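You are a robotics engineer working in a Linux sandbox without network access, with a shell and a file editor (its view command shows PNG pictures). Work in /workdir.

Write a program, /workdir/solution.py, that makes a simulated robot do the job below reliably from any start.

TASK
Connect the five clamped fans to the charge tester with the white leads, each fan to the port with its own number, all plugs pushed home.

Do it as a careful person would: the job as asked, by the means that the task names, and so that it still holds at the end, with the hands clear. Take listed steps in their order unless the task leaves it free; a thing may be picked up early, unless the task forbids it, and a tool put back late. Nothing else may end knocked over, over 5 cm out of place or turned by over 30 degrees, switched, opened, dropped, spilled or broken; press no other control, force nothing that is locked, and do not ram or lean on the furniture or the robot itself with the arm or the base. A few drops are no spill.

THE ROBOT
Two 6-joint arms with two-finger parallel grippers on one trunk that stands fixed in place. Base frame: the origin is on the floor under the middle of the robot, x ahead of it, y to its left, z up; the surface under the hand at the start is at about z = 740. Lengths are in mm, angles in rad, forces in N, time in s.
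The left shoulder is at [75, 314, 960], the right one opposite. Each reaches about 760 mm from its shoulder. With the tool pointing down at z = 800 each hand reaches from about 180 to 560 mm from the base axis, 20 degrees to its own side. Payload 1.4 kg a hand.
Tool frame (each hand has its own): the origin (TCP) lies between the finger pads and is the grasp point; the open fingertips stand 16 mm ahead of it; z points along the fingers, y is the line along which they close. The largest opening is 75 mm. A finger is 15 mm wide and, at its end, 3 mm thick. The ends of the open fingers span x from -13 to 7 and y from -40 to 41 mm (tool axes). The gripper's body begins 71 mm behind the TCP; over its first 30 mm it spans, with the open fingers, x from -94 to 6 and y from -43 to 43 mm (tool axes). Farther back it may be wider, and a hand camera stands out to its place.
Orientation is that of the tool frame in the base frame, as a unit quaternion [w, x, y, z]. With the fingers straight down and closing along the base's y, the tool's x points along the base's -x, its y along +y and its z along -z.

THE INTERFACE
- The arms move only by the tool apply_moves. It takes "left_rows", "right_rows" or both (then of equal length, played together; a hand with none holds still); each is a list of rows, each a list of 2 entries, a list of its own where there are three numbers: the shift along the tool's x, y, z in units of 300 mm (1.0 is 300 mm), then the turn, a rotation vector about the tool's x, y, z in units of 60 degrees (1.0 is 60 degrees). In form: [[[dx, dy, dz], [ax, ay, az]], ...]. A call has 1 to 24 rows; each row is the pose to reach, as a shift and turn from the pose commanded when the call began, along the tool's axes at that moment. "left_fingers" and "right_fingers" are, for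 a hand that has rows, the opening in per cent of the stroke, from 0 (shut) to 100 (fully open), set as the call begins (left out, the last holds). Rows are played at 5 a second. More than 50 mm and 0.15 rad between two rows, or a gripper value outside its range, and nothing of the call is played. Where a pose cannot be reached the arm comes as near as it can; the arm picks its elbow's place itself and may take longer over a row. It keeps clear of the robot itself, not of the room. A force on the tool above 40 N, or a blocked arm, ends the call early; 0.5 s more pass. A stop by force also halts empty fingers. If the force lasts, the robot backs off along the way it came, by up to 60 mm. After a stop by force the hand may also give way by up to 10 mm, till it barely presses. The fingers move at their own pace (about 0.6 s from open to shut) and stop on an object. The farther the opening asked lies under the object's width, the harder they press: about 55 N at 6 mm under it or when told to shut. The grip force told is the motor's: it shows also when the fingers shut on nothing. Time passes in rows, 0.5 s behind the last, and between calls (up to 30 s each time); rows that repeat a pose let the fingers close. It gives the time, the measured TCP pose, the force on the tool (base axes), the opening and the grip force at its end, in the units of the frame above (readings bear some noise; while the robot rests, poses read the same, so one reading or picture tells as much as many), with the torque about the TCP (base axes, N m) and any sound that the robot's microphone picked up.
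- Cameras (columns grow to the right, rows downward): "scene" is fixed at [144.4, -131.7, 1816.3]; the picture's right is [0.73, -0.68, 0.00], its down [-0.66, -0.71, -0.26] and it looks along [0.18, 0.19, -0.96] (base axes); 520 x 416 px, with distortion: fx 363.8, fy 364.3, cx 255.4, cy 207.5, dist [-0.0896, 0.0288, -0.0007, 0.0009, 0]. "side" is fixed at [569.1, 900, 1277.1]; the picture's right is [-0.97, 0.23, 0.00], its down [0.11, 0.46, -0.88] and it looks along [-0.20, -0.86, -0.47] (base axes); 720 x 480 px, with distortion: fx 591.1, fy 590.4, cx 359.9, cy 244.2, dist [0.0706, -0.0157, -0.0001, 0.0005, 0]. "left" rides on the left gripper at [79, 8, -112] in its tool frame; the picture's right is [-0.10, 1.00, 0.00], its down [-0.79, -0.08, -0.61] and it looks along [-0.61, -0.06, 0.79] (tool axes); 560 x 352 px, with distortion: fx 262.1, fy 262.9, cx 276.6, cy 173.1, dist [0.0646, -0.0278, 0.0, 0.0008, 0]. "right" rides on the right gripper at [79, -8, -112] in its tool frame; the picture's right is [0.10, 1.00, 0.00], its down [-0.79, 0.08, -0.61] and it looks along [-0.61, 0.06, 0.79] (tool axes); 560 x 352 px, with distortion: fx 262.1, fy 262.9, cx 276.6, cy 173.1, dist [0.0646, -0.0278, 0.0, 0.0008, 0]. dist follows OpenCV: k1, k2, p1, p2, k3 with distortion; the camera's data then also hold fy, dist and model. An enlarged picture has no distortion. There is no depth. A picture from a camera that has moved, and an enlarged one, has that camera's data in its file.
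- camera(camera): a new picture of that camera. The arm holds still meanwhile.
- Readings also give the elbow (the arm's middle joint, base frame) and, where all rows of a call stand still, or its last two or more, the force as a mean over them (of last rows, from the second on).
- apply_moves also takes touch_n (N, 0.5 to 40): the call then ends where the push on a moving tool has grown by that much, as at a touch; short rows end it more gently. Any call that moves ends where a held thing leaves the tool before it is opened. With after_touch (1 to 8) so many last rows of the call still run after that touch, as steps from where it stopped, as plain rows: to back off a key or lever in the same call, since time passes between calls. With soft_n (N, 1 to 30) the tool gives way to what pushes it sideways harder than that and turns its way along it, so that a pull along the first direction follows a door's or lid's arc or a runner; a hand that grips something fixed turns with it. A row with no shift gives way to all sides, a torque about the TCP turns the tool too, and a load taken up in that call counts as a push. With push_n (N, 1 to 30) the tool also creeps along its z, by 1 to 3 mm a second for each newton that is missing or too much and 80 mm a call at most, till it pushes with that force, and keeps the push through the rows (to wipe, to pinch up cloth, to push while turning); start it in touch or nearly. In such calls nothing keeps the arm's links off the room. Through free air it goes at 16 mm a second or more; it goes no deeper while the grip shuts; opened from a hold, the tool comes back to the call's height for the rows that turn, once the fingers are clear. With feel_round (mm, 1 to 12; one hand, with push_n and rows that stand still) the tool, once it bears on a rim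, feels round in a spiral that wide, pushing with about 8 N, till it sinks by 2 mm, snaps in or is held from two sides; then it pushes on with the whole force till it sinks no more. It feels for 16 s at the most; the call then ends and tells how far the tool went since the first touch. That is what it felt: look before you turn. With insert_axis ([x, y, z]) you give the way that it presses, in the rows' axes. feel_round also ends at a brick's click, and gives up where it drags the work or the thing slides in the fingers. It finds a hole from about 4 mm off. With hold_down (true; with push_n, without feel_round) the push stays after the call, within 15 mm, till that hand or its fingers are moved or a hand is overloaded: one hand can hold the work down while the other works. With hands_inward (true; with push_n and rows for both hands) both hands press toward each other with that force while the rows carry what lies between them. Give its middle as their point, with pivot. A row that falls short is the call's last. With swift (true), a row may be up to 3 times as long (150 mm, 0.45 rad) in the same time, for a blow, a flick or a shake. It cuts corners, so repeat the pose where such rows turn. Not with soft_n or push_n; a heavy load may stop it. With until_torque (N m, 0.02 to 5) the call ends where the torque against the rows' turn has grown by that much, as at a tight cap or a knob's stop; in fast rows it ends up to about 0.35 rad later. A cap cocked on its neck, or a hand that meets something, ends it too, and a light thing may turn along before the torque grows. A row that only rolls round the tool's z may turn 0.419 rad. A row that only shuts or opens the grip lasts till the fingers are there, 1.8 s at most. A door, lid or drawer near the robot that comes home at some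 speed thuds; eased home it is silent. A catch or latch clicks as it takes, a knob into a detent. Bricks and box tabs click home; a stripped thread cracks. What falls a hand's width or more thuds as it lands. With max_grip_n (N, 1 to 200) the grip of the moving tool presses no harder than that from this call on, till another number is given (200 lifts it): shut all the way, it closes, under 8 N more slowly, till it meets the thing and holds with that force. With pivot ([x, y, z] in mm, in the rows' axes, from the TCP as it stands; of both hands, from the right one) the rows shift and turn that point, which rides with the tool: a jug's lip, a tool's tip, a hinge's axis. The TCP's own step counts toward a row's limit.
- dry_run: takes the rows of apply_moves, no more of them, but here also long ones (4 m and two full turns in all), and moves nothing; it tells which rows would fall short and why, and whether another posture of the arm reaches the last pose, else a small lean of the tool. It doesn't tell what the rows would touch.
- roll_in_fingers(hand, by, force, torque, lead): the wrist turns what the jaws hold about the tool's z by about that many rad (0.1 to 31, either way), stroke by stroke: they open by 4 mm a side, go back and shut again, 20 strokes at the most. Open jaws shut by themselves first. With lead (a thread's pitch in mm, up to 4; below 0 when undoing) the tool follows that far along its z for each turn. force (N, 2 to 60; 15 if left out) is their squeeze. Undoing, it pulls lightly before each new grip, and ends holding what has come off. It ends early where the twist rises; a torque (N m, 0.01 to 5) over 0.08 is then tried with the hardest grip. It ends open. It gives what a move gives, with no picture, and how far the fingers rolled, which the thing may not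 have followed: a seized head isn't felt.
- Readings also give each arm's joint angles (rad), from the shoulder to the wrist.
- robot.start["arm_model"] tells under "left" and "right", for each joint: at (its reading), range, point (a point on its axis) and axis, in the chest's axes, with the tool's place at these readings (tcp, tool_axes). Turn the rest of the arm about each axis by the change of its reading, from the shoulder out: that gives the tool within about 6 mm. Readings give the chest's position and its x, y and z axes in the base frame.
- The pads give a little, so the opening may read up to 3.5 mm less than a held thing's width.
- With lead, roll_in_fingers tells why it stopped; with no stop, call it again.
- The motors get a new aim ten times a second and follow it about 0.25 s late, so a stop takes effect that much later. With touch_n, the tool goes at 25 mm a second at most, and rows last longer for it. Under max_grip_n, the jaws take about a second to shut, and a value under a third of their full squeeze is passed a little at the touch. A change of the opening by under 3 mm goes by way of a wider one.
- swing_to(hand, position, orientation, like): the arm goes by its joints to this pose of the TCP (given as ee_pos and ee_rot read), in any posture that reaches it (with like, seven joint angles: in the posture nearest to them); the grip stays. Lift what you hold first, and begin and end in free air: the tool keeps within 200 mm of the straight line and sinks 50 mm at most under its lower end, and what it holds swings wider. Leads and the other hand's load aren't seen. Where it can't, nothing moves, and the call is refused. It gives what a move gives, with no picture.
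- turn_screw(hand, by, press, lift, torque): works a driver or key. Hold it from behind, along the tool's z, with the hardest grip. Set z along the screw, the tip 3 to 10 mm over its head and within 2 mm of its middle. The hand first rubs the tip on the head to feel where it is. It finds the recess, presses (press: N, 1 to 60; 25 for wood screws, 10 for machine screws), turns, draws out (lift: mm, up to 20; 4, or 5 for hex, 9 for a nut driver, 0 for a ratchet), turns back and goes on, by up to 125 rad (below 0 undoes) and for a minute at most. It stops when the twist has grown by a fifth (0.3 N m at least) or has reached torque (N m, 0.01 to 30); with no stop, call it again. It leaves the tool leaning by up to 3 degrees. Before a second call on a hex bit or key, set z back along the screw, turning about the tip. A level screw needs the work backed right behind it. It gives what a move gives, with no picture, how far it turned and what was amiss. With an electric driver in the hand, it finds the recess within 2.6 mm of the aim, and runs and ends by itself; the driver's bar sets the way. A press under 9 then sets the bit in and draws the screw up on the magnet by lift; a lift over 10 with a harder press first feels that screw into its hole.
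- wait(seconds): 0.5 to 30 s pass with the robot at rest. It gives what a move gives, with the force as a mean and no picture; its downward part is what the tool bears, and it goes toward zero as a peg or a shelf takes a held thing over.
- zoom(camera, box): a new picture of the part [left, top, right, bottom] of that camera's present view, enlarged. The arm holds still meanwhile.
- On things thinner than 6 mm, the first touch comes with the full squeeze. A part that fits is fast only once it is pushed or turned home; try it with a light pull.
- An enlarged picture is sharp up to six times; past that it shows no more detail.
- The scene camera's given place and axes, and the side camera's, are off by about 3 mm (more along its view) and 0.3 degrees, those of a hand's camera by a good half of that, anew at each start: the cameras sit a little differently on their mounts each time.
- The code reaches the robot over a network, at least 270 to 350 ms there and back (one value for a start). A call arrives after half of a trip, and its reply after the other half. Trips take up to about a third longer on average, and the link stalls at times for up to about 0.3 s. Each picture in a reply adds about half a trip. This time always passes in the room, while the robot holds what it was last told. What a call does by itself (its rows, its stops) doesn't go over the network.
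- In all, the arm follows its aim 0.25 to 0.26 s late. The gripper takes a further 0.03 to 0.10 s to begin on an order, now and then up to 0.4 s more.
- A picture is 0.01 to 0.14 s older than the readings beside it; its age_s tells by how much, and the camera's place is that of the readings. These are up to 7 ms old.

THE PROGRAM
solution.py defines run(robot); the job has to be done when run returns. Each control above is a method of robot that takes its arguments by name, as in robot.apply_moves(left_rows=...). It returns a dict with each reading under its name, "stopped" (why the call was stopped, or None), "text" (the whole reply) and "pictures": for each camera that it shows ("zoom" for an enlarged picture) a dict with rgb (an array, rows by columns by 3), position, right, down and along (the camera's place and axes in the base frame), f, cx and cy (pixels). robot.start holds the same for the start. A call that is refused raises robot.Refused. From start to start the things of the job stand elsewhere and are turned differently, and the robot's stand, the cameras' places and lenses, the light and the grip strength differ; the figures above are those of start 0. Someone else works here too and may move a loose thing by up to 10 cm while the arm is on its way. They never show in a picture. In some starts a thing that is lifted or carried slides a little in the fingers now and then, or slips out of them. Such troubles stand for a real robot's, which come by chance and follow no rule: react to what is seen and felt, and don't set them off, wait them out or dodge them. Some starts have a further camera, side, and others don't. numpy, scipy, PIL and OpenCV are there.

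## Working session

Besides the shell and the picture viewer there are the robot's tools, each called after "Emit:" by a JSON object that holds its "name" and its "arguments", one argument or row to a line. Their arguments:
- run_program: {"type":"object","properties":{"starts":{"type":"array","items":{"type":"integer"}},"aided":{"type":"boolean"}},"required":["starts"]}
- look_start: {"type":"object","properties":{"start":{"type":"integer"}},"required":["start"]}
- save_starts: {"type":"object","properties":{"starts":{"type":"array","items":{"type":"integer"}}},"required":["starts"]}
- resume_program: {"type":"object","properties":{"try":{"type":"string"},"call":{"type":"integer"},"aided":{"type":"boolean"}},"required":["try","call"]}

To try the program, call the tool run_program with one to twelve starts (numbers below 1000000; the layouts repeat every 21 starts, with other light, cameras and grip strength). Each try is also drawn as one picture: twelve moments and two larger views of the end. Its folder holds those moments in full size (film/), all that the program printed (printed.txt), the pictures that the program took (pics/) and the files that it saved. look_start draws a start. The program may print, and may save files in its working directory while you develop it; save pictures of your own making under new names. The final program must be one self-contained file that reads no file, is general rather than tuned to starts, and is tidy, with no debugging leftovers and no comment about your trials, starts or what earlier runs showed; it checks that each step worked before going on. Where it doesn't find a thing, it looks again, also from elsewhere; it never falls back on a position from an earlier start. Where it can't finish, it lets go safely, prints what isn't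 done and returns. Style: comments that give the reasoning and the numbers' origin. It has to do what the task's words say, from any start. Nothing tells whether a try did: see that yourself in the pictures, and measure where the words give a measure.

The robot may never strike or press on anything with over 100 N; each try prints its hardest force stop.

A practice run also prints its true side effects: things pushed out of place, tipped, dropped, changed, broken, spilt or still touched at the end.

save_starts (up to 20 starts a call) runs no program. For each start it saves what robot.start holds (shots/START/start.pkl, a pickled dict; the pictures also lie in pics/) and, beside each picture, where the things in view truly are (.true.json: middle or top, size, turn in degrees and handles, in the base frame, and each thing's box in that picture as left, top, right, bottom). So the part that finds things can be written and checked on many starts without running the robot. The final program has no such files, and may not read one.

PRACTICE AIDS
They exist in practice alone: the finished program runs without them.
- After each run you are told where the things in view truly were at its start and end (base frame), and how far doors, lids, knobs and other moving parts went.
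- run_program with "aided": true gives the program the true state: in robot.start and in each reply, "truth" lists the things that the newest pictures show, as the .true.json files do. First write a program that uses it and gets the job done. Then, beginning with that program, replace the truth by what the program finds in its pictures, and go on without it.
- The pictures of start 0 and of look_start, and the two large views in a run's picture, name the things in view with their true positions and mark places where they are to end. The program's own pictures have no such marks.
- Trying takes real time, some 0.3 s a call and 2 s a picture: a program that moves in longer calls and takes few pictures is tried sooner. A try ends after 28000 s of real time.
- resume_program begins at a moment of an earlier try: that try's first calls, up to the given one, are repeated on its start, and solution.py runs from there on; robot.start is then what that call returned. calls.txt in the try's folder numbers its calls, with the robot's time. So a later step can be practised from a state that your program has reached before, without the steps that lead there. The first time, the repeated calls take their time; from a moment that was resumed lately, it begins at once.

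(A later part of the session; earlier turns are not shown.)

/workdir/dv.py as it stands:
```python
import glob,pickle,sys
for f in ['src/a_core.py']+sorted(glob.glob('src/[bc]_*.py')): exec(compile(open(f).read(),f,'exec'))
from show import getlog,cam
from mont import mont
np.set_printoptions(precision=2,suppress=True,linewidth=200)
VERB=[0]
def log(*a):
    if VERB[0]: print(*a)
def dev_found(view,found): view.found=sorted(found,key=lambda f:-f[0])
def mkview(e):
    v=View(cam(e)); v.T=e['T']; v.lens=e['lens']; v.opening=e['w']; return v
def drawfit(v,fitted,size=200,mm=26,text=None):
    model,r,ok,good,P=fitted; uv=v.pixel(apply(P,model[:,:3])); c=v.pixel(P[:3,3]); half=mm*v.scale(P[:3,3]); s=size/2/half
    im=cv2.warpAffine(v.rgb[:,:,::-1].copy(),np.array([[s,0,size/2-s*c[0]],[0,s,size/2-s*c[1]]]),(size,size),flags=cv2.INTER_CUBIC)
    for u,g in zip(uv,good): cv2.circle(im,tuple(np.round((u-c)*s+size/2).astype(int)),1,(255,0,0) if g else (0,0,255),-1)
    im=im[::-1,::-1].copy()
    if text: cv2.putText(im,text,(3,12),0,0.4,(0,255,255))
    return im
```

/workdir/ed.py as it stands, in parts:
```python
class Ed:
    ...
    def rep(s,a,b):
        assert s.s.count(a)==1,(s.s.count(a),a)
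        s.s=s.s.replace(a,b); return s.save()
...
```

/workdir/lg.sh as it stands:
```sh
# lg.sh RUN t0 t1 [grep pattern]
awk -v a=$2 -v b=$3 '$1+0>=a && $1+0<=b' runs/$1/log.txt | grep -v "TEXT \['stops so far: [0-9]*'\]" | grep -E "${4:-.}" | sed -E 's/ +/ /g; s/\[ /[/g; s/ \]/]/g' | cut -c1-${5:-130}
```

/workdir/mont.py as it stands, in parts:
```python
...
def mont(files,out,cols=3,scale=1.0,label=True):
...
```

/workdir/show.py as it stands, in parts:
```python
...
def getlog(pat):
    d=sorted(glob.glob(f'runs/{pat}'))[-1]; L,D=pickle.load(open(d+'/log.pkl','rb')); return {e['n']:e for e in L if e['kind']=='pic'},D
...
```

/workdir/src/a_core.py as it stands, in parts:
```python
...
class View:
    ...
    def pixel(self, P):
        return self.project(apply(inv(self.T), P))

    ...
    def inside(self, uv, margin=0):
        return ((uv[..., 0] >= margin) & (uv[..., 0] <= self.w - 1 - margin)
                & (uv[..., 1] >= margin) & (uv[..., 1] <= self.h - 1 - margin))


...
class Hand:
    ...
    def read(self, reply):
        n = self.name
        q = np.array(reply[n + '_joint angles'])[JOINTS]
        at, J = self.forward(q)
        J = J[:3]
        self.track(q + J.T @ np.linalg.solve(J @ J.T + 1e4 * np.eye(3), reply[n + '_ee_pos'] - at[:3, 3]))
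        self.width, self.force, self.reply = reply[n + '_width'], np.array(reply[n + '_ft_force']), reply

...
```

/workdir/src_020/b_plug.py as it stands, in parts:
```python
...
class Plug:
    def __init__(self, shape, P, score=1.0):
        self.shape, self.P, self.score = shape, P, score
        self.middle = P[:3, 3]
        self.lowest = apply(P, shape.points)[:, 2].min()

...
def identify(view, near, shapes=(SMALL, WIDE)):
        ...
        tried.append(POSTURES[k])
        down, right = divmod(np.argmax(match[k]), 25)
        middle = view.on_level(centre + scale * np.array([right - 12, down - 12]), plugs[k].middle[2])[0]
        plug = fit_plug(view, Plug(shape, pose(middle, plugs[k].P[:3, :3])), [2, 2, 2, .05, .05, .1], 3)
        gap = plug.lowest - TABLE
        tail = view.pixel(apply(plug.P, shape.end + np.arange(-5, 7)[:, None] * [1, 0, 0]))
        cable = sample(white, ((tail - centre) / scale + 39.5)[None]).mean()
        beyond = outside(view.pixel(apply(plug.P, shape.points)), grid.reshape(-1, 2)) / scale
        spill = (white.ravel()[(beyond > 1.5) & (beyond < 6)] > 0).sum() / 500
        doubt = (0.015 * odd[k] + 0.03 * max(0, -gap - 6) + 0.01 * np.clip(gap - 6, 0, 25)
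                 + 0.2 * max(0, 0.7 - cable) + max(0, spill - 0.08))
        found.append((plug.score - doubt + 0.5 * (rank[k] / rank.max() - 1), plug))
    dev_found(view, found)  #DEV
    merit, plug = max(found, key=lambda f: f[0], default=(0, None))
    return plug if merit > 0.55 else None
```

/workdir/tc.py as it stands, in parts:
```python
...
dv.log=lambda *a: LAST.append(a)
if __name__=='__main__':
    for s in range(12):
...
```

View /workdir/v/a.png

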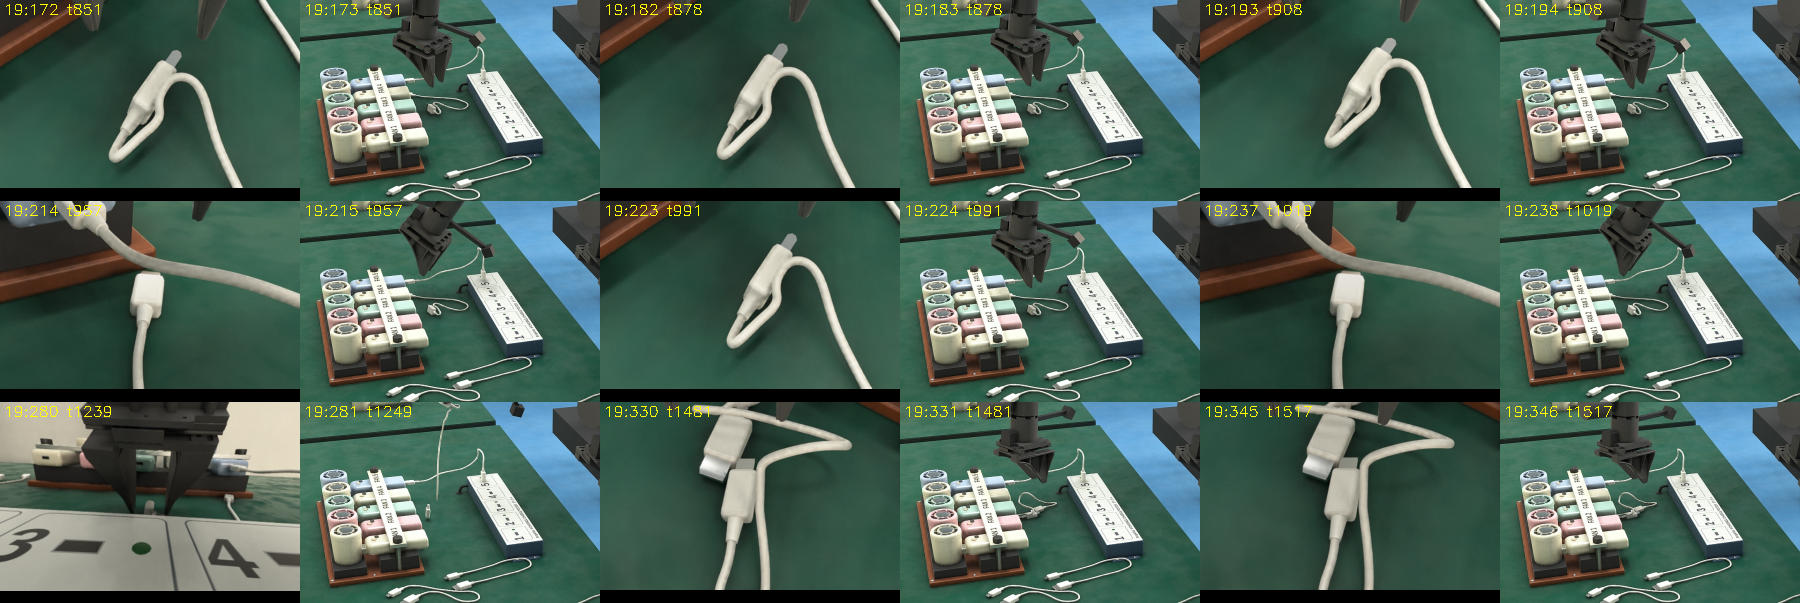

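```bash
cd /workdir && cat lay.py; ls shots; python3 lay.py 0 1 2 3 4 5 6 7 8 9 10 11 12 13 14 15 16 17 18 19; sh lg.sh 024_start19 1240 1252 'go|TEXT' 200
```

```text
from dv import *
ims=[]
for s in map(int,sys.argv[1:]):
    st=pickle.load(open(f'shots/{s}/start.pkl','rb')); v=View(st['pictures']['scene'])
    sc,T=match_tester(v,pose([-390,0,TABLE-740])@v.told,150,[0]); v.T=T
    X,Y=np.meshgrid(np.arange(330,-170,-2.2),np.arange(520,-520,-2.2),indexing='ij')
    im=sample(v.rgb,v.pixel(np.stack([X,Y,0*X+TABLE+4],-1)))[:,:,::-1].copy(); cv2.putText(im,'%d (%d,%d)'%(s,*-(T@inv(v.told))[:2,3]),(3,14),0,0.5,(0,255,255)); ims.append(im)
mont(ims,'v/a.png',4)
0
1
10
11
12
13
14
15
16
17
18
19
2
3
4
5
6
7
8
9
1244.2 go r [94.2 -17.6 130.] err [1. 0.5 1.8] [0.2 -0. 0.3] F [2.9 1. -0.1] w 8.00 
1246.8 go r [94.2 -17.6 200.] err [1.5 0.8 4.3] [0.6 -0.3 0.3] F [1.7 3.7 1.] w 8.40 
1248.4 TEXT ['stopped in row 4 (right hand): the force on the tool passed its limit at 40 N (the readings are from after the stop); the commanded pose is now the measured one']
1251.6 go r [98.2 -15.5 244.1] err [-0. -0. 0.1] [0. -0. -0.] F [-0.6 0.3 -0.9] w 8.00 
```

View /workdir/v/a.png

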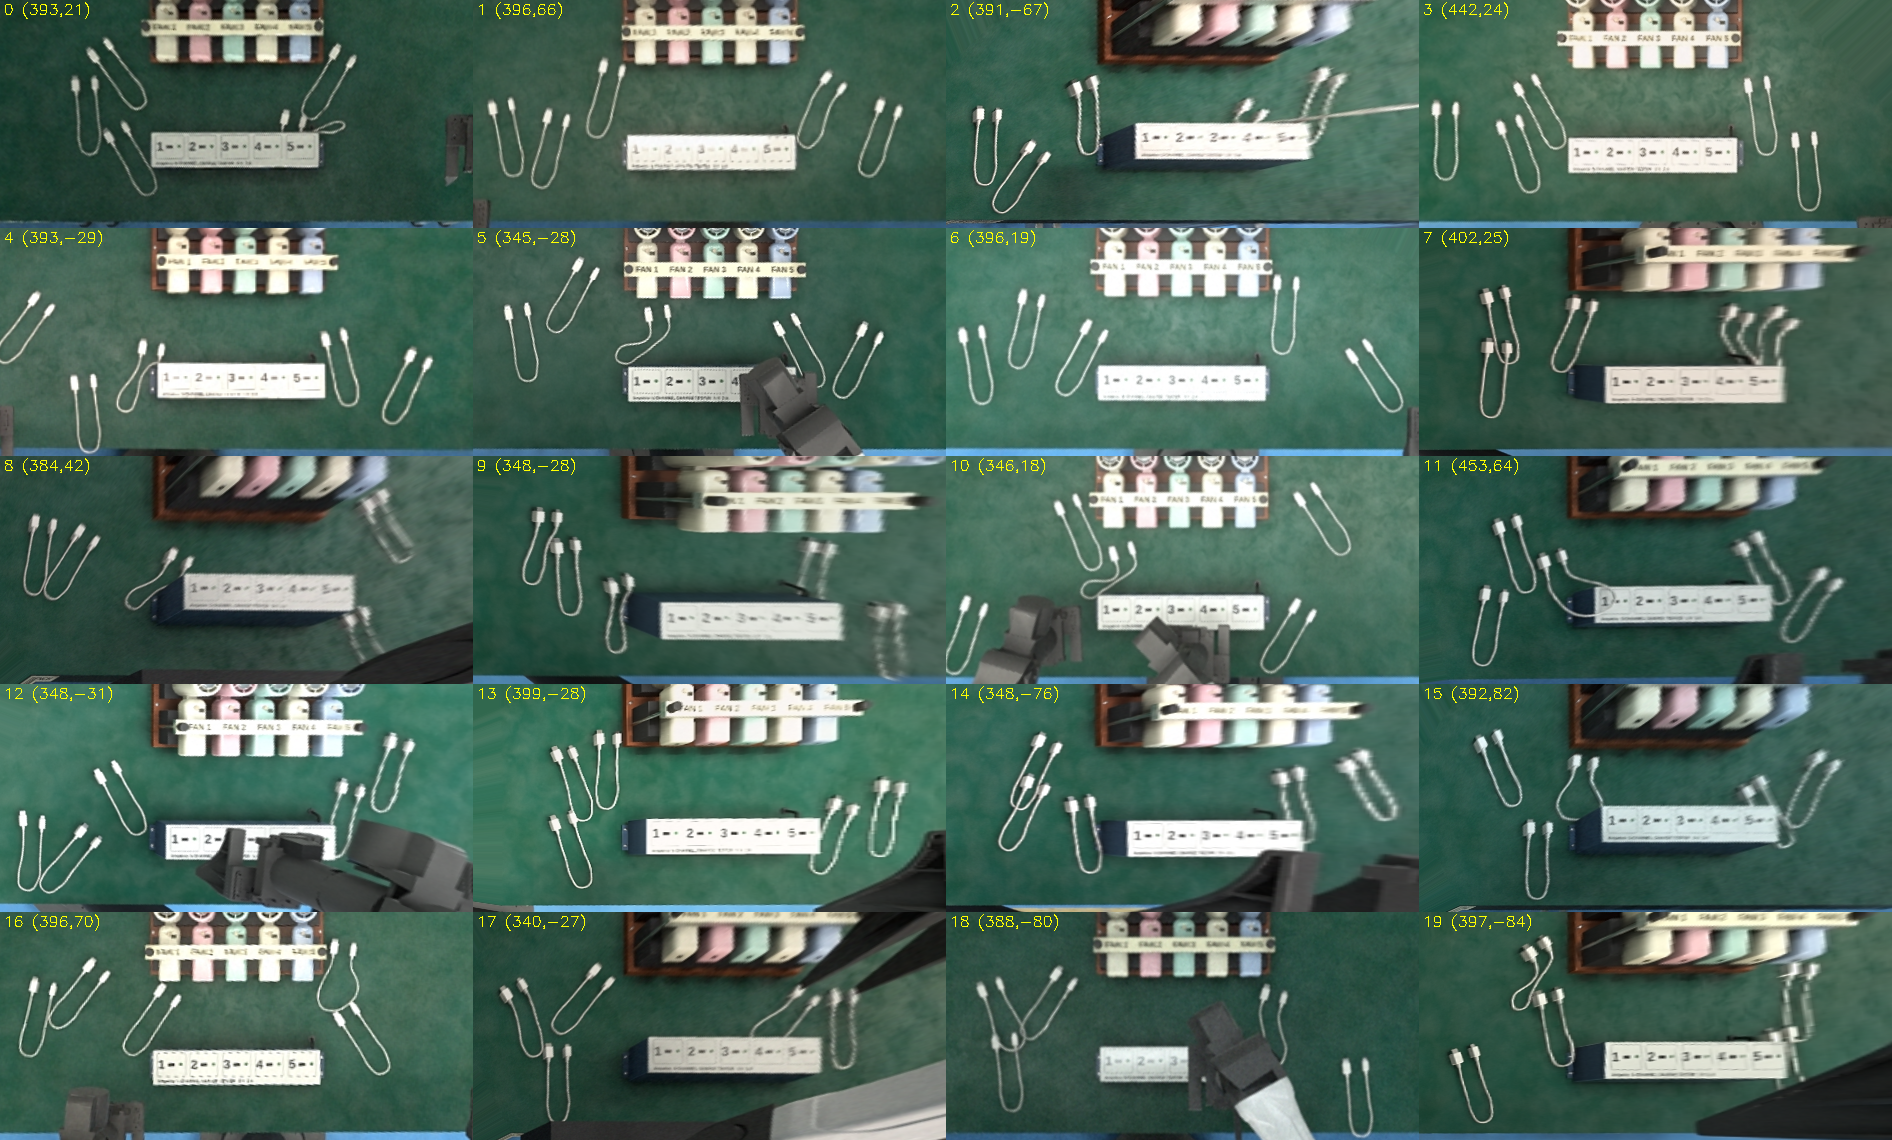

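```bash
cd /workdir && grep -h "TROUBLE" runs/02[2-4]*/log.txt | sed -E 's/^ *[0-9.]+ TROUBLE //; s/[0-9.]+/N/g' | cut -c1-70 | sort | uniq -c | sort -rn; echo; grep -h "TEXT" runs/0{19,2}*/log.txt | sed -E 's/^ *[0-9.]+ TEXT //; s/[0-9.]+/N/g' | cut -c1-90 | sort | uniq -c | sort -rn | head; cat dv.py; cat ed.py; for s in 13 20 28 32; do echo "-- $s"; sh lg.sh 024_start$s 0 2000 'TROUBLE|NOTE|take|gripped' 170 | sed -E 's/np.float64\(([0-9]+)\.[0-9]*\)/\1/' | grep -B3 -E 'TROUBLE|NOTE' | tail -12; done
```

```text
     52 a pose was out of reach
     19 the small plug is not where it was seen
     13 the fingers cannot get at the small plug
      7 the fingers cannot get at the wide plug
      5 the wide plug is not where it was seen
      2 the left camera does not show the tester clearly
      2 the fingers do not get down beside the wide plug
      2 stopped in row N (right hand): the force on the tool passed its limit 
      2 something is in the way of the hand
      1 the wide plug of lead N is not in sight
      1 the wide plug is no longer under the hand
      1 the fingers do not get down beside the small plug
      1 stopped in row N (right hand): the held thing left the tool; the comma
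      1 stopped in row N (left hand): the arm was blocked (hand on something o

    317 ['heard: snap']
    200 ["right hand out of reach, approached as far as the arm can: row N (row N: the arm would m
     41 ['heard: pop']
      3 ['stopped in row N (right hand): the force on the tool passed its limit at N N (the readin
      3 ['stopped in row N (left hand): the arm was blocked; the commanded pose is now the measure
      2 ['left hand out of reach, approached as far as the arm can: row N (row N: the arm is stret
      2 ['left hand out of reach, approached as far as the arm can: row N (row N: joint N at its e
      1 ['stopped in row N (right hand): the held thing left the tool; the commanded pose is now t
      1 ['stopped in row N (right hand): the arm was blocked; the commanded pose is now the measur
      1 ['stopped in row N (left hand): the held thing left the tool; the commanded pose is now th
import glob,pickle,sys
for f in ['src/a_core.py']+sorted(glob.glob('src/[bc]_*.py')): exec(compile(open(f).read(),f,'exec'))
from show import getlog,cam
from mont import mont
np.set_printoptions(precision=2,suppress=True,linewidth=200)
VERB=[0]
def log(*a):
    if VERB[0]: print(*a)
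def dev_found(view,found): view.found=sorted(found,key=lambda f:-f[0])
def mkview(e):
    v=View(cam(e)); v.T=e['T']; v.lens=e['lens']; v.opening=e['w']; return v
def drawfit(v,fitted,size=200,mm=26,text=None):
    model,r,ok,good,P=fitted; uv=v.pixel(apply(P,model[:,:3])); c=v.pixel(P[:3,3]); half=mm*v.scale(P[:3,3]); s=size/2/half
    im=cv2.warpAffine(v.rgb[:,:,::-1].copy(),np.array([[s,0,size/2-s*c[0]],[0,s,size/2-s*c[1]]]),(size,size),flags=cv2.INTER_CUBIC)
    for u,g in zip(uv,good): cv2.circle(im,tuple(np.round((u-c)*s+size/2).astype(int)),1,(255,0,0) if g else (0,0,255),-1)
    im=im[::-1,::-1].copy()
    if text: cv2.putText(im,text,(3,12),0,0.4,(0,255,255))
    return im
class Ed:
    def __init__(s,f): s.f=f; s.s=open(f).read()
    def rep(s,a,b):
        assert s.s.count(a)==1,(s.s.count(a),a)
        s.s=s.s.replace(a,b); return s.save()
    def cut(s,a,b,new):
        i=s.s.index(a); j=s.s.index(b,i+1) if b else len(s.s)
        s.s=s.s[:i]+new+s.s[j:]; return s.save()
    def save(s): open(s.f,'w').write(s.s); return s
import os
A=Ed('src/a_core.py'); B=Ed('src/b_plug.py'); C=Ed('src/c_job.py') if os.path.exists('src/c_job.py') else None
-- 13
 362.9 gripped 14.80
 480.2 TROUBLE the fingers cannot get at the small plug
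--
 595.6 take wide(104.3 52.2 -25.2|h12 p-19 r-0|1.00) (False, 28, 1, 32.2, 0)
 605.0 take wide(103.2 52.2 -26.9|h12 p-18 r-0|1.00) (False, 28, 1, 32.2, 0)
 616.3 gripped 14.80
 706.5 TROUBLE the fingers cannot get at the small plug
--
 953.0 take wide(211.9 250.8 -31.2|h3 p-0 r0|1.00) (False, 33, 1, 32.2, 0)
 962.2 take wide(210.2 247.4 -32.0|h3 p-0 r0|1.00) (False, 33, 1, 32.2, 0)
 974.3 gripped 14.70
 997.0 NOTE not square
-- 20
 446.6 take small(31.3 245.5 -29.5|h5 p-1 r2|1.00) (False, 34, 1, 28.6, 0)
 460.9 take small(30.9 245.5 -32.0|h6 p-1 r0|1.00) (False, 34, 1, 28.6, 0)
 468.8 gripped 11.30
 491.9 NOTE not square
-- 28
 41.3 take wide(145.9 -153.4 -29.6|h-20 p-1 r-0|1.00) (False, 33, 1, 32.2, 0)
 50.4 take wide(146.1 -152.3 -30.0|h-20 p-0 r0|1.00) (False, 33, 1, 32.2, 0)
 58.3 gripped 14.80
 79.6 NOTE not square
-- 32
 47.6 take wide(124.2 -179.2 -30.9|h33 p0 r0|1.00) (False, 33, 1, 32.2, 0)
 55.4 gripped 14.90
 77.8 NOTE not square
--
 773.4 take wide(107.9 114.7 -27.2|h6 p-18 r0|1.00) (False, 28, 1, 32.2, 0)
 781.3 take wide(109.3 113.9 -27.7|h7 p-18 r0|1.00) (False, 28, 1, 32.2, 0)
 789.3 gripped 14.90
 862.6 NOTE shape small(40.2 369.2 -21.2|h79 p-49 r-7|0.66) wide(27.7 375.7 -29.4|h-10 p0 r1|1.00)
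 862.6 take wide(27.7 375.7 -29.4|h-10 p0 r1|1.00) (False, 34, 1, 32.2, 0)
 872.4 take wide(28.9 377.8 -32.2|h-10 p-0 r0|1.00) (False, 34, 1, 32.2, 0)
 880.9 gripped 14.90
 904.5 NOTE not square
```

```bash
cd /workdir && grep -B12 -A3 "held thing left" runs/0{19,2}*/log.txt | grep -v PIC | sed -E 's/runs\///; s/\/log.txt//; s/ +/ /g' | cut -c1-170 | tail -34; echo; sh lg.sh 024_start13 425 1000 'scan|TROUBLE|=== fan' 330 | sed -E 's/\.[0-9] / /g' | head -24; sh lg.sh 024_start32 845 865 'scan|identify' 330
```

```text
019_start4-1441.4 follow wide(97.9 118.8 -26.7|h10 p-0 r45|0.98)
019_start4-1441.4 miss 0.79 [ 0.1 4.3 -0.1]
019_start4-1443.7 gripped 16.10
019_start4-1446.2 go l [ 86.6 114.4 16.2] err [ 0.5 -0.1 -2.8] [0. 0. 0.] F [-0.1 0.6 -1.9] w 16.00 
019_start4-1446.2 hold wide(97.9 121.6 -0.3|h13 p-9 r21|0.58) [-4.1 0. 18.3] 38.26 was [-5.1 -0. 17.3] 27.87 corner [ 2.2 0. 10.1]
019_start4-1452.6 go l [-67.8 105. 25. ] err [ 4.1 0.8 -0.5] [-0.6 -0.8 -0.1] F [-0.1 0.1 0.8] w 15.90 
019_start4-1452.6 learn left 109 130 0 [1.1 0.7 0.4] [-0.2 0.1 -0.1] chi 9.03
019_start4-1454.6 go l [-60.8 105. 25. ] err [-1. 0.8 -0.9] [0. 0.3 0.1] F [-3. 1.4 0.4] w 15.90 
019_start4-1459.5 go l [-54.4 105.1 28.6] err [ 7.1 -2.7 -2.8] [-0.5 -1.4 -0. ] F [ 2. -0.7 -0.2] w 16.00 
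019_start4-1459.5 pivot 1.40 67.26 [ -1.2 -3. -14.3]
019_start4:1461.1 TEXT ['stopped in row 4 (left hand): the held thing left the tool; the commanded pose is now the measured one']
019_start4:1461.1 TROUBLE stopped in row 4 (left hand): the held thing left the tool; the commanded pose is now the measured one
019_start4-1463.3 go l [-44.5 102.2 24.5] err [ 0.3 -0.1 0. ] [ 0. -0. 0.] F [-1.8 0.3 0.1] w 0.00 
019_start4-1468.5 go l [ 89. 116.9 -11.3] err [ 1.2 1.3 -0.1] [-0.2 0.5 0.1] F [ 0.5 -0.4 1.1] w 0.00 
--
022_start13- 485.2 go r [ 89.3 -18.4 -18.4] err [1.3 0.9 2.6] [ 0.2 -0.4 0.2] F [ 0. -0.4 0.6] w 32.20 
022_start13- 485.2 follow wide(101.4 -15.3 -26.3|h14 p-19 r-0|0.93)
022_start13- 485.2 miss 0.13 [0.8 0.9 2.4]
022_start13- 487.9 go r [ 89.3 -18.6 -19.4] err [0.5 1. 2.1] [ 0. -0.3 0.1] F [-1.8 -1. 4.1] w 32.20 
022_start13- 487.9 follow wide(101.4 -14.5 -26.9|h14 p-19 r-0|0.89)
022_start13- 487.9 miss -0.32 [ 0.1 -0.1 1.1]
022_start13- 490.2 gripped 14.80
022_start13- 492.6 go r [ 90. -17.5 12.4] err [0.1 0.4 0. ] [-0. 0.1 -0.1] F [-0.3 -0.6 -2. ] w 14.80 
022_start13- 492.6 hold wide(101.9 -14.2 3.5|h14 p-20 r-0|0.85) [-6.3 0.1 13.6] 48.10 was [-6.3 0. 13.7] 47.40 corner [-1.4 0.1 4.5]
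022_start13: 499.3 TEXT ['stopped in row 18 (right hand): the held thing left the tool; the commanded pose is now the measured one']
022_start13: 499.3 TROUBLE stopped in row 18 (right hand): the held thing left the tool; the commanded pose is now the measured one
022_start13- 501.6 go r [-69.2 -34.8 21.5] err [0. 0. 0.] [ 0. -0. 0.] F [-0.5 0.2 0.1] w 0.00 
022_start13- 505.9 go r [-69.2 -34.8 81.5] err [-0.4 0. -1. ] [-0.2 0.2 0.1] F [ 0.1 0.2 -1.1] w 28.10 

 428 === fan_end 3
 461 scan [105. 25.] [wide(211 247 -31.2|h3 p-0 r1|1.00), small(182 304 -31.8|h24 p-1 r0|0.97), small(212 206 -30.6|h1 p-0 r0|1.00)]
 467 scan (100, 190) [wide(176 340 -31.6|h24 p-1 r0|1.00), small(180 304 -30.4|h23 p-0 r-0|1.00), small(211 206 -30.8|h1 p-0 r-0|1.00), wide(211 247 -31.1|h3 p1 r0|1.00)]
 480 scan [212. 206 -30.6] [wide(177 341 -31.1|h-159 p-1 r0|0.94)]
 480 TROUBLE the fingers cannot get at the small plug
 489 === fan_end 3
 492 scan [105. 25.] [wide(211 247 -31.2|h2 p-0 r0|1.00), small(182 305 -31.9|h24 p-1 r-0|0.94), small(212 206 -30.6|h1 p-0 r0|1.00)]
 498 scan (100, 190) [wide(176 340 -31.9|h23 p-0 r0|0.98), small(180 303 -30.5|h23 p-1 r-0|1.00), small(211 206 -31.0|h1 p-0 r-0|1.00), wide(210 247 -30.9|h3 p1 r0|1.00)]
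 509 scan [180 303 -30.5] []
 589 scan [101. 51. -35.5] [wide(211 246 -31.1|h3 p-0 r0|1.00), wide(103 52 -26.6|h11 p-21 r-2|1.00), small(211 205 -30.6|h1 p-0 r-0|1.00)]
 595 scan [103 52 -26.6] [wide(104 52 -25.7|h12 p-20 r-1|1.00), wide(215 249 -31.5|h2 p1 r1|1.00), small(213 206 -29.8|h0 p0 r1|1.00)]
 683 === fan_end 2
 688 scan [105. 95.] [wide(211 246 -30.7|h3 p-0 r1|1.00), small(211 205 -30.2|h1 p-1 r-0|1.00)]
 694 scan (100, 190) [small(211 206 -30.7|h1 p-0 r-0|1.00), wide(211 246 -30.6|h3 p1 r0|1.00)]
 706 scan [211 205 -30.2] []
 706 TROUBLE the fingers cannot get at the small plug
 715 === fan_end 2
 719 scan [105. 95.] [wide(211 246 -30.8|h3 p-0 r0|1.00), small(211 205 -30.3|h1 p-1 r-0|1.00)]
 726 scan (100, 190) [small(212 205 -31.2|h1 p-0 r-0|1.00)]
 733 scan (110, 370) [wide(208 249 -32.9|h3 p-1 r0|1.00), small(35 308 -31.0|h19 p-0 r1|0.83), small(207 210 -31.5|h0 p-0 r0|0.97)]
 746 scan [35 308. -31.] [wide(20 347 -32.3|h19 p-0 r1|1.00), small(206 209 -31.2|h0 p-1 r0|0.97), small(34 307 -31.5|h19 p-0 r-0|1.00)]
 834 scan [101. 121. -35.5] [wide(211 246 -30.4|h3 p-0 r0|1.00), wide(107 134 -26.6|h11 p-20 r-2|1.00), small(213 206 -31.7|h2 p-0 r0|0.97)]
 841 scan [107 134 -26.6] [wide(105 134 -26.6|h12 p-21 r-1|1.00), wide(210 245 -31.0|h2 p0 r0|1.00)]
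 926 === fan_end 1
 852.7 scan [105. 165.] []
 856.0 identify 0.63 small(40.2 369.2 -21.2|h79 p-49 r-7|0.66) 0.43 wide(35.0 366.5 -18.8|h106 p-50 r2|0.46) 0.28 small(38.7 375.6 -28.8|h-10 p-2 r-41|0.45)
 856.0 scan (100, 190) [small(40.2 369.2 -21.2|h79 p-49 r-7|0.66)]
 862.6 scan [40.2 369.2 -21.2] []
 862.6 identify 1.00 wide(27.7 375.7 -29.4|h-10 p0 r1|1.00) 0.97 wide(27.7 375.8 -29.7|h-11 p2 r45|1.00) 0.88 wide(27.0 374.4 -23.2|h-10 p2 r-30|0.95)
```

```bash
cd /workdir && cp -r src src_024 && cat > e1.py <<'E'
from ed import *
B.rep("""        self.shape, self.P, self.score = shape, P, score
""","""        self.shape, self.P, self.score, self.clutter = shape, P, score, 0
""")
B.rep("""        spill = (white.ravel()[(beyond > 1.5) & (beyond < 6)] > 0).sum() / 500
""","""        plug.clutter = (white.ravel()[(beyond > 1.5) & (beyond < 6)] > 0).sum()
""")
B.rep("max(0, spill - 0.08))","max(0, plug.clutter - 40) / 500)")
E
python3 e1.py; cat > t1.py <<'E'
from dv import *
from multiprocessing import Pool
def one(d):
    L,D=getlog(d[5:]); lines=open(d+'/log.txt').read().split('\n'); out=[]; state=None; n=None
    import re
    for l in lines:
        if '===' in l: state=l.split()[2]; first=True
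        elif ' PIC ' in l: n=int(l.split()[-1])
        elif ' take ' in l and state=='fan_end' and first:
            first=False
            p=np.array([float(x) for x in re.search(r'\(([^|]*)\|',l).group(1).split()])
            v=mkview(L[n]); f=identify(v,p)
            # also the earlier full views
            cs=[]
            for m in range(n-1,n-9,-1):
                if m in L and L[m]['h'] and L[m]['cam']['f']<300 and len(cs)<3:
                    u=mkview(L[m])
                    if u.inside(u.pixel(p),15):
                        g=identify(u,p); cs.append(g.clutter if g and g.score>.92 else -1)
            if f: out.append((d.split('start')[1],f.shape.name,int(f.clutter),cs,drawfit(v,f.fitted,130,32,'%s %d'%(d.split('start')[1],f.clutter))))
    return out
if __name__=='__main__':
    R=sum(Pool(8).map(one,sorted(glob.glob('runs/024*'))+['runs/022_start16','runs/022_start17','runs/022_start0']),[])
    R.sort(key=lambda r:-r[2]); print(' '.join('%d%s'%(r[2],[int(c) for c in r[3] if c>=0]) for r in R).replace(', ',','))
    mont([r[4] for r in R[:36]],'v/a.png',12)
E
nproc; time python3 t1.py
```

```text
2
117[] 103[122] 93[] 88[95] 85[82] 64[74,72,81] 50[] 47[48,53,61] 21[19,23,22] 20[22,21] 20[21,23] 20[21,21] 20[24,23,22] 20[21,21] 20[18,18,21] 20[20,17,26] 19[22,21,22] 19[26] 19[21,24] 19[22,18,20] 19[20,17] 19[21,22,20] 19[18] 19[20,21,20] 18[19] 18[] 18[25] 18[28] 18[23,21] 18[22,21] 18[17,22,28] 18[18,23] 18[18,18,17] 18[23,21] 18[18,26] 17[23] 17[20,19,18] 17[20,20] 17[21,25] 17[21,33,23] 17[23] 17[25] 17[] 17[25,20] 17[17,18,18] 17[18,23] 17[16,10,1] 17[17,17] 17[17,17,19] 17[29,19,23] 17[19,17,17] 17[17] 17[18,18,21] 17[20,18,20] 16[18] 16[24,24] 16[19,20,19] 16[17,22] 16[18,19] 16[20,20] 16[17] 16[18,19] 16[20] 16[20] 16[18,19,19] 16[18,21,22]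 16[21,22,21] 16[23,22] 15[21] 15[20] 15[19,19,18] 15[21] 15[15,19,18] 15[20,54] 15[20,22] 15[20,30] 15[20,9] 15[25,27] 14[19,20] 14[19] 14[15,17] 14[7] 14[19,19,19] 14[22,20] 13[] 13[18,3,23]
real	1m35.267s
user	3m2.307s
sys	0m4.006s
```

View /workdir/v/a.png

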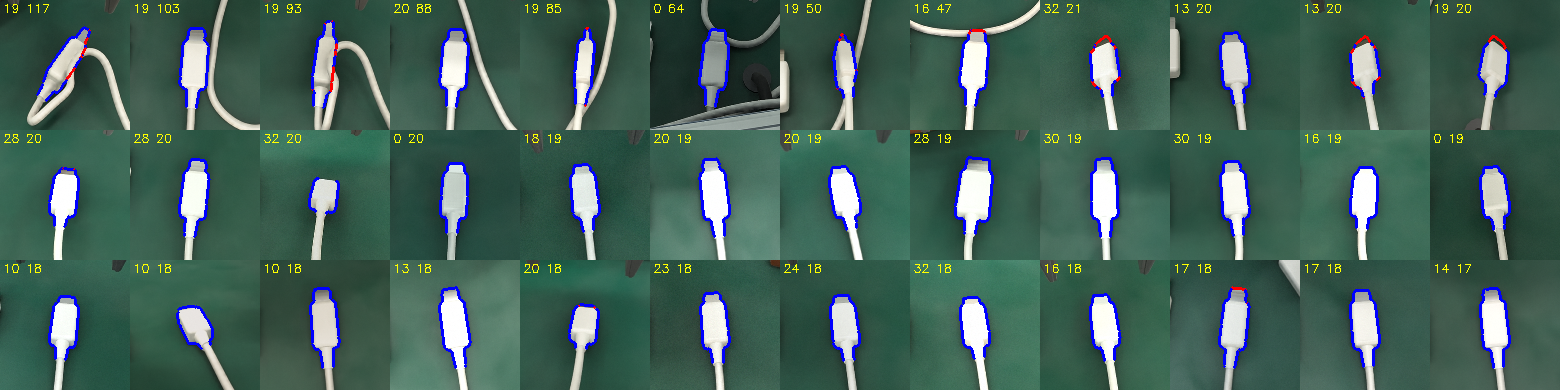

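```bash
cd /workdir && grep -B1 "not where" runs/024_start19/log.txt runs/022*/log.txt | grep identify | sed -E 's/ +/ /g; s/\.[0-9] / /g; s/runs\///; s/log.txt//' | cut -c1-220; sh lg.sh 024_start19 1455 1482 'scan|identify' 250 | sed -E 's/\.[0-9] / /g'; sh lg.sh 022_start0 0 60 'scan' 250
```

```text
024_start19/- 850 identify 0.25 wide(130 -59 -26.9|h-72 p-4 r89|0.42) 0.23 wide(132 -64 -28.0|h121 p3 r50|0.41) 0.20 wide(128 -61 -23.1|h104 p-20 r45|0.29)
024_start19/- 878 identify 0.49 wide(134 -67 -25.5|h-74 p1 r-77|0.74) 0.28 small(134 -69 -27.9|h-75 p4 r86|0.53) 0.26 small(136 -72 -30.2|h-74 p1 r-51|0.48)
024_start19/- 907 identify 0.31 wide(131 -60 -27.1|h-73 p-1 r90|0.44) 0.24 wide(131 -63 -26.2|h109 p4 r-86|0.38) 0.23 wide(132 -64 -28.6|h122 p4 r51|0.40)
024_start19/- 990 identify 0.29 small(135 -71 -28.1|h-75 p4 r86|0.50) 0.26 wide(130 -60 -27.0|h110 p4 r-89|0.42) 0.24 wide(128 -59 -22.7|h104 p-20 r-89|0.29)
024_start19/-1481 identify -0.21 wide(125 -69 -30.7|h64 p-1 r-0|0.15) -0.23 wide(123 -71 -27.0|h62 p-2 r-45|0.12) -0.23 wide(125 -70 -31.6|h-119 p-1 r0|0.11)
024_start19/-1517 identify -0.21 wide(125 -70 -30.6|h64 p-1 r-0|0.15) -0.24 wide(123 -71 -27.7|h63 p-3 r-45|0.12) -0.27 wide(118 -75 -16.4|h-117 p-48 r47|0.10)
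022_start0/- 108 identify 0.27 wide(121 -109 -18.2|h53 p-51 r6|0.38) 0.22 wide(122 -113 -23.4|h-87 p-20 r46|0.39) 0.19 wide(124 -115 -27.4|h-92 p-3 r46|0.39)
022_start14/- 621 identify 0.04 wide(179 290 -22.3|h150 p-22 r-89|0.18) -0.02 small(181 290 -24.7|h147 p-21 r89|0.22) -0.10 small(179 291 -19.5|h143 p-50 r84|0.19)
022_start15/- 561 identify
022_start20/- 407 identify
022_start8/- 909 identify
1459 identify 0.49 wide(136 -57 -28.3|h-166 p2 r47|0.75) 0.44 wide(140 -56 -30.2|h-165 p-1 r0|0.64) 0.35 wide(140 -56 -29.9|h15 p1 r-0|0.62)
1459 identify -0.24 wide(127 -66 -30.6|h64 p0 r0|0.18) -0.24 wide(130 -64 -29.5|h-130 p0 r-0|0.15) -0.24 wide(127 -67 -27.8|h48 p-2 r-45|0.15)
1459 scan [120. -70.] [wide(236 284 -31.5|h32 p0 r1|1.00), wide(240 224 -16.1|h75 p-50 r-90|1.00), small(146 220 -31.6|h15 p-0 r1|1.00)]
1466 identify 0.32 wide(137 -57 -30.3|h-165 p1 r1|0.70) 0.30 wide(134 -60 -22.4|h-177 p-25 r-86|0.61) 0.10 wide(132 -64 -15.2|h165 p-48 r-85|0.50)
1466 identify -0.16 wide(125 -67 -30.8|h65 p-0 r1|0.20) -0.20 wide(123 -69 -27.7|h64 p-4 r-45|0.16) -0.24 wide(123 -71 -18.2|h-128 p-49 r8|0.21)
1466 identify 0.29 wide(134 -60 -22.0|h-177 p-25 r-86|0.62) 0.17 wide(127 -65 -15.0|h169 p-49 r82|0.54) -0.18 wide(128 -64 -19.2|h173 p-50 r-6|0.25)
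1466 identify 0.13 small(156 -78 -28.2|h114 p3 r48|0.37) 0.10 small(156 -80 -25.6|h90 p-23 r44|0.24) -0.04 small(154 -88 -21.4|h12 p-53 r-3|0.36)
1466 scan (100, -190) []
1475 scan (110, -370) [wide(118 -81 -27.4|h29 p-3 r90|0.81)]
1481 identify 0.01 wide(120 -78 -31.2|h18 p-0 r0|0.30) -0.21 wide(125 -70 -30.5|h64 p-1 r-0|0.16) -0.21 wide(124 -70 -31.8|h-118 p0 r0|0.12)
1481 identify 0.33 wide(137 -57 -29.3|h-166 p-1 r-46|0.62) 0.29 wide(140 -56 -30.1|h-166 p-1 r2|0.56) 0.25 wide(140 -56 -30.0|h14 p-0 r-0|0.52)
1481 scan [118 -81 -27.4] [wide(135 265 -31.7|h14 p-0 r1|0.89), small(147 224 -32.0|h15 p-0 r0|1.00)]
1481 identify -0.21 wide(125 -69 -30.7|h64 p-1 r-0|0.15) -0.23 wide(123 -71 -27.0|h62 p-2 r-45|0.12) -0.23 wide(125 -70 -31.6|h-119 p-1 r0|0.11)
 30.6 scan [105. -115.] [wide(215.4 -215.3 -31.8|h-30 p-0 r0|1.00), wide(67.7 -105.2 -26.5|h-13 p-0 r-41|1.00), small(192.9 -251.3 -29.0|h-31 p-1 r45|1.00), small(60.4 -144.7 -27.9|h-15 p-21 r0|0.98), wide(34.2 -182.0 -27.3|h-93 p-2 r90|0.92), wide(7
 35.5 scan (100, -190) [wide(68.7 -104.5 -31.5|h-14 p0 r-0|0.81), small(193.8 -251.9 -29.0|h-29 p-0 r-44|1.00), small(61.4 -144.2 -32.2|h-14 p-0 r1|1.00), wide(214.6 -214.9 -30.7|h-30 p0 r0|1.00), wide(72.1 -105.3 -31.5|h-14 p0 r-0|0.63)]
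 40.4 scan [61.4 -144.2 -32.2] [wide(69.3 -104.8 -32.4|h-13 p-1 r1|0.91), small(61.2 -145.3 -30.8|h-14 p-0 r0|0.99)]
```

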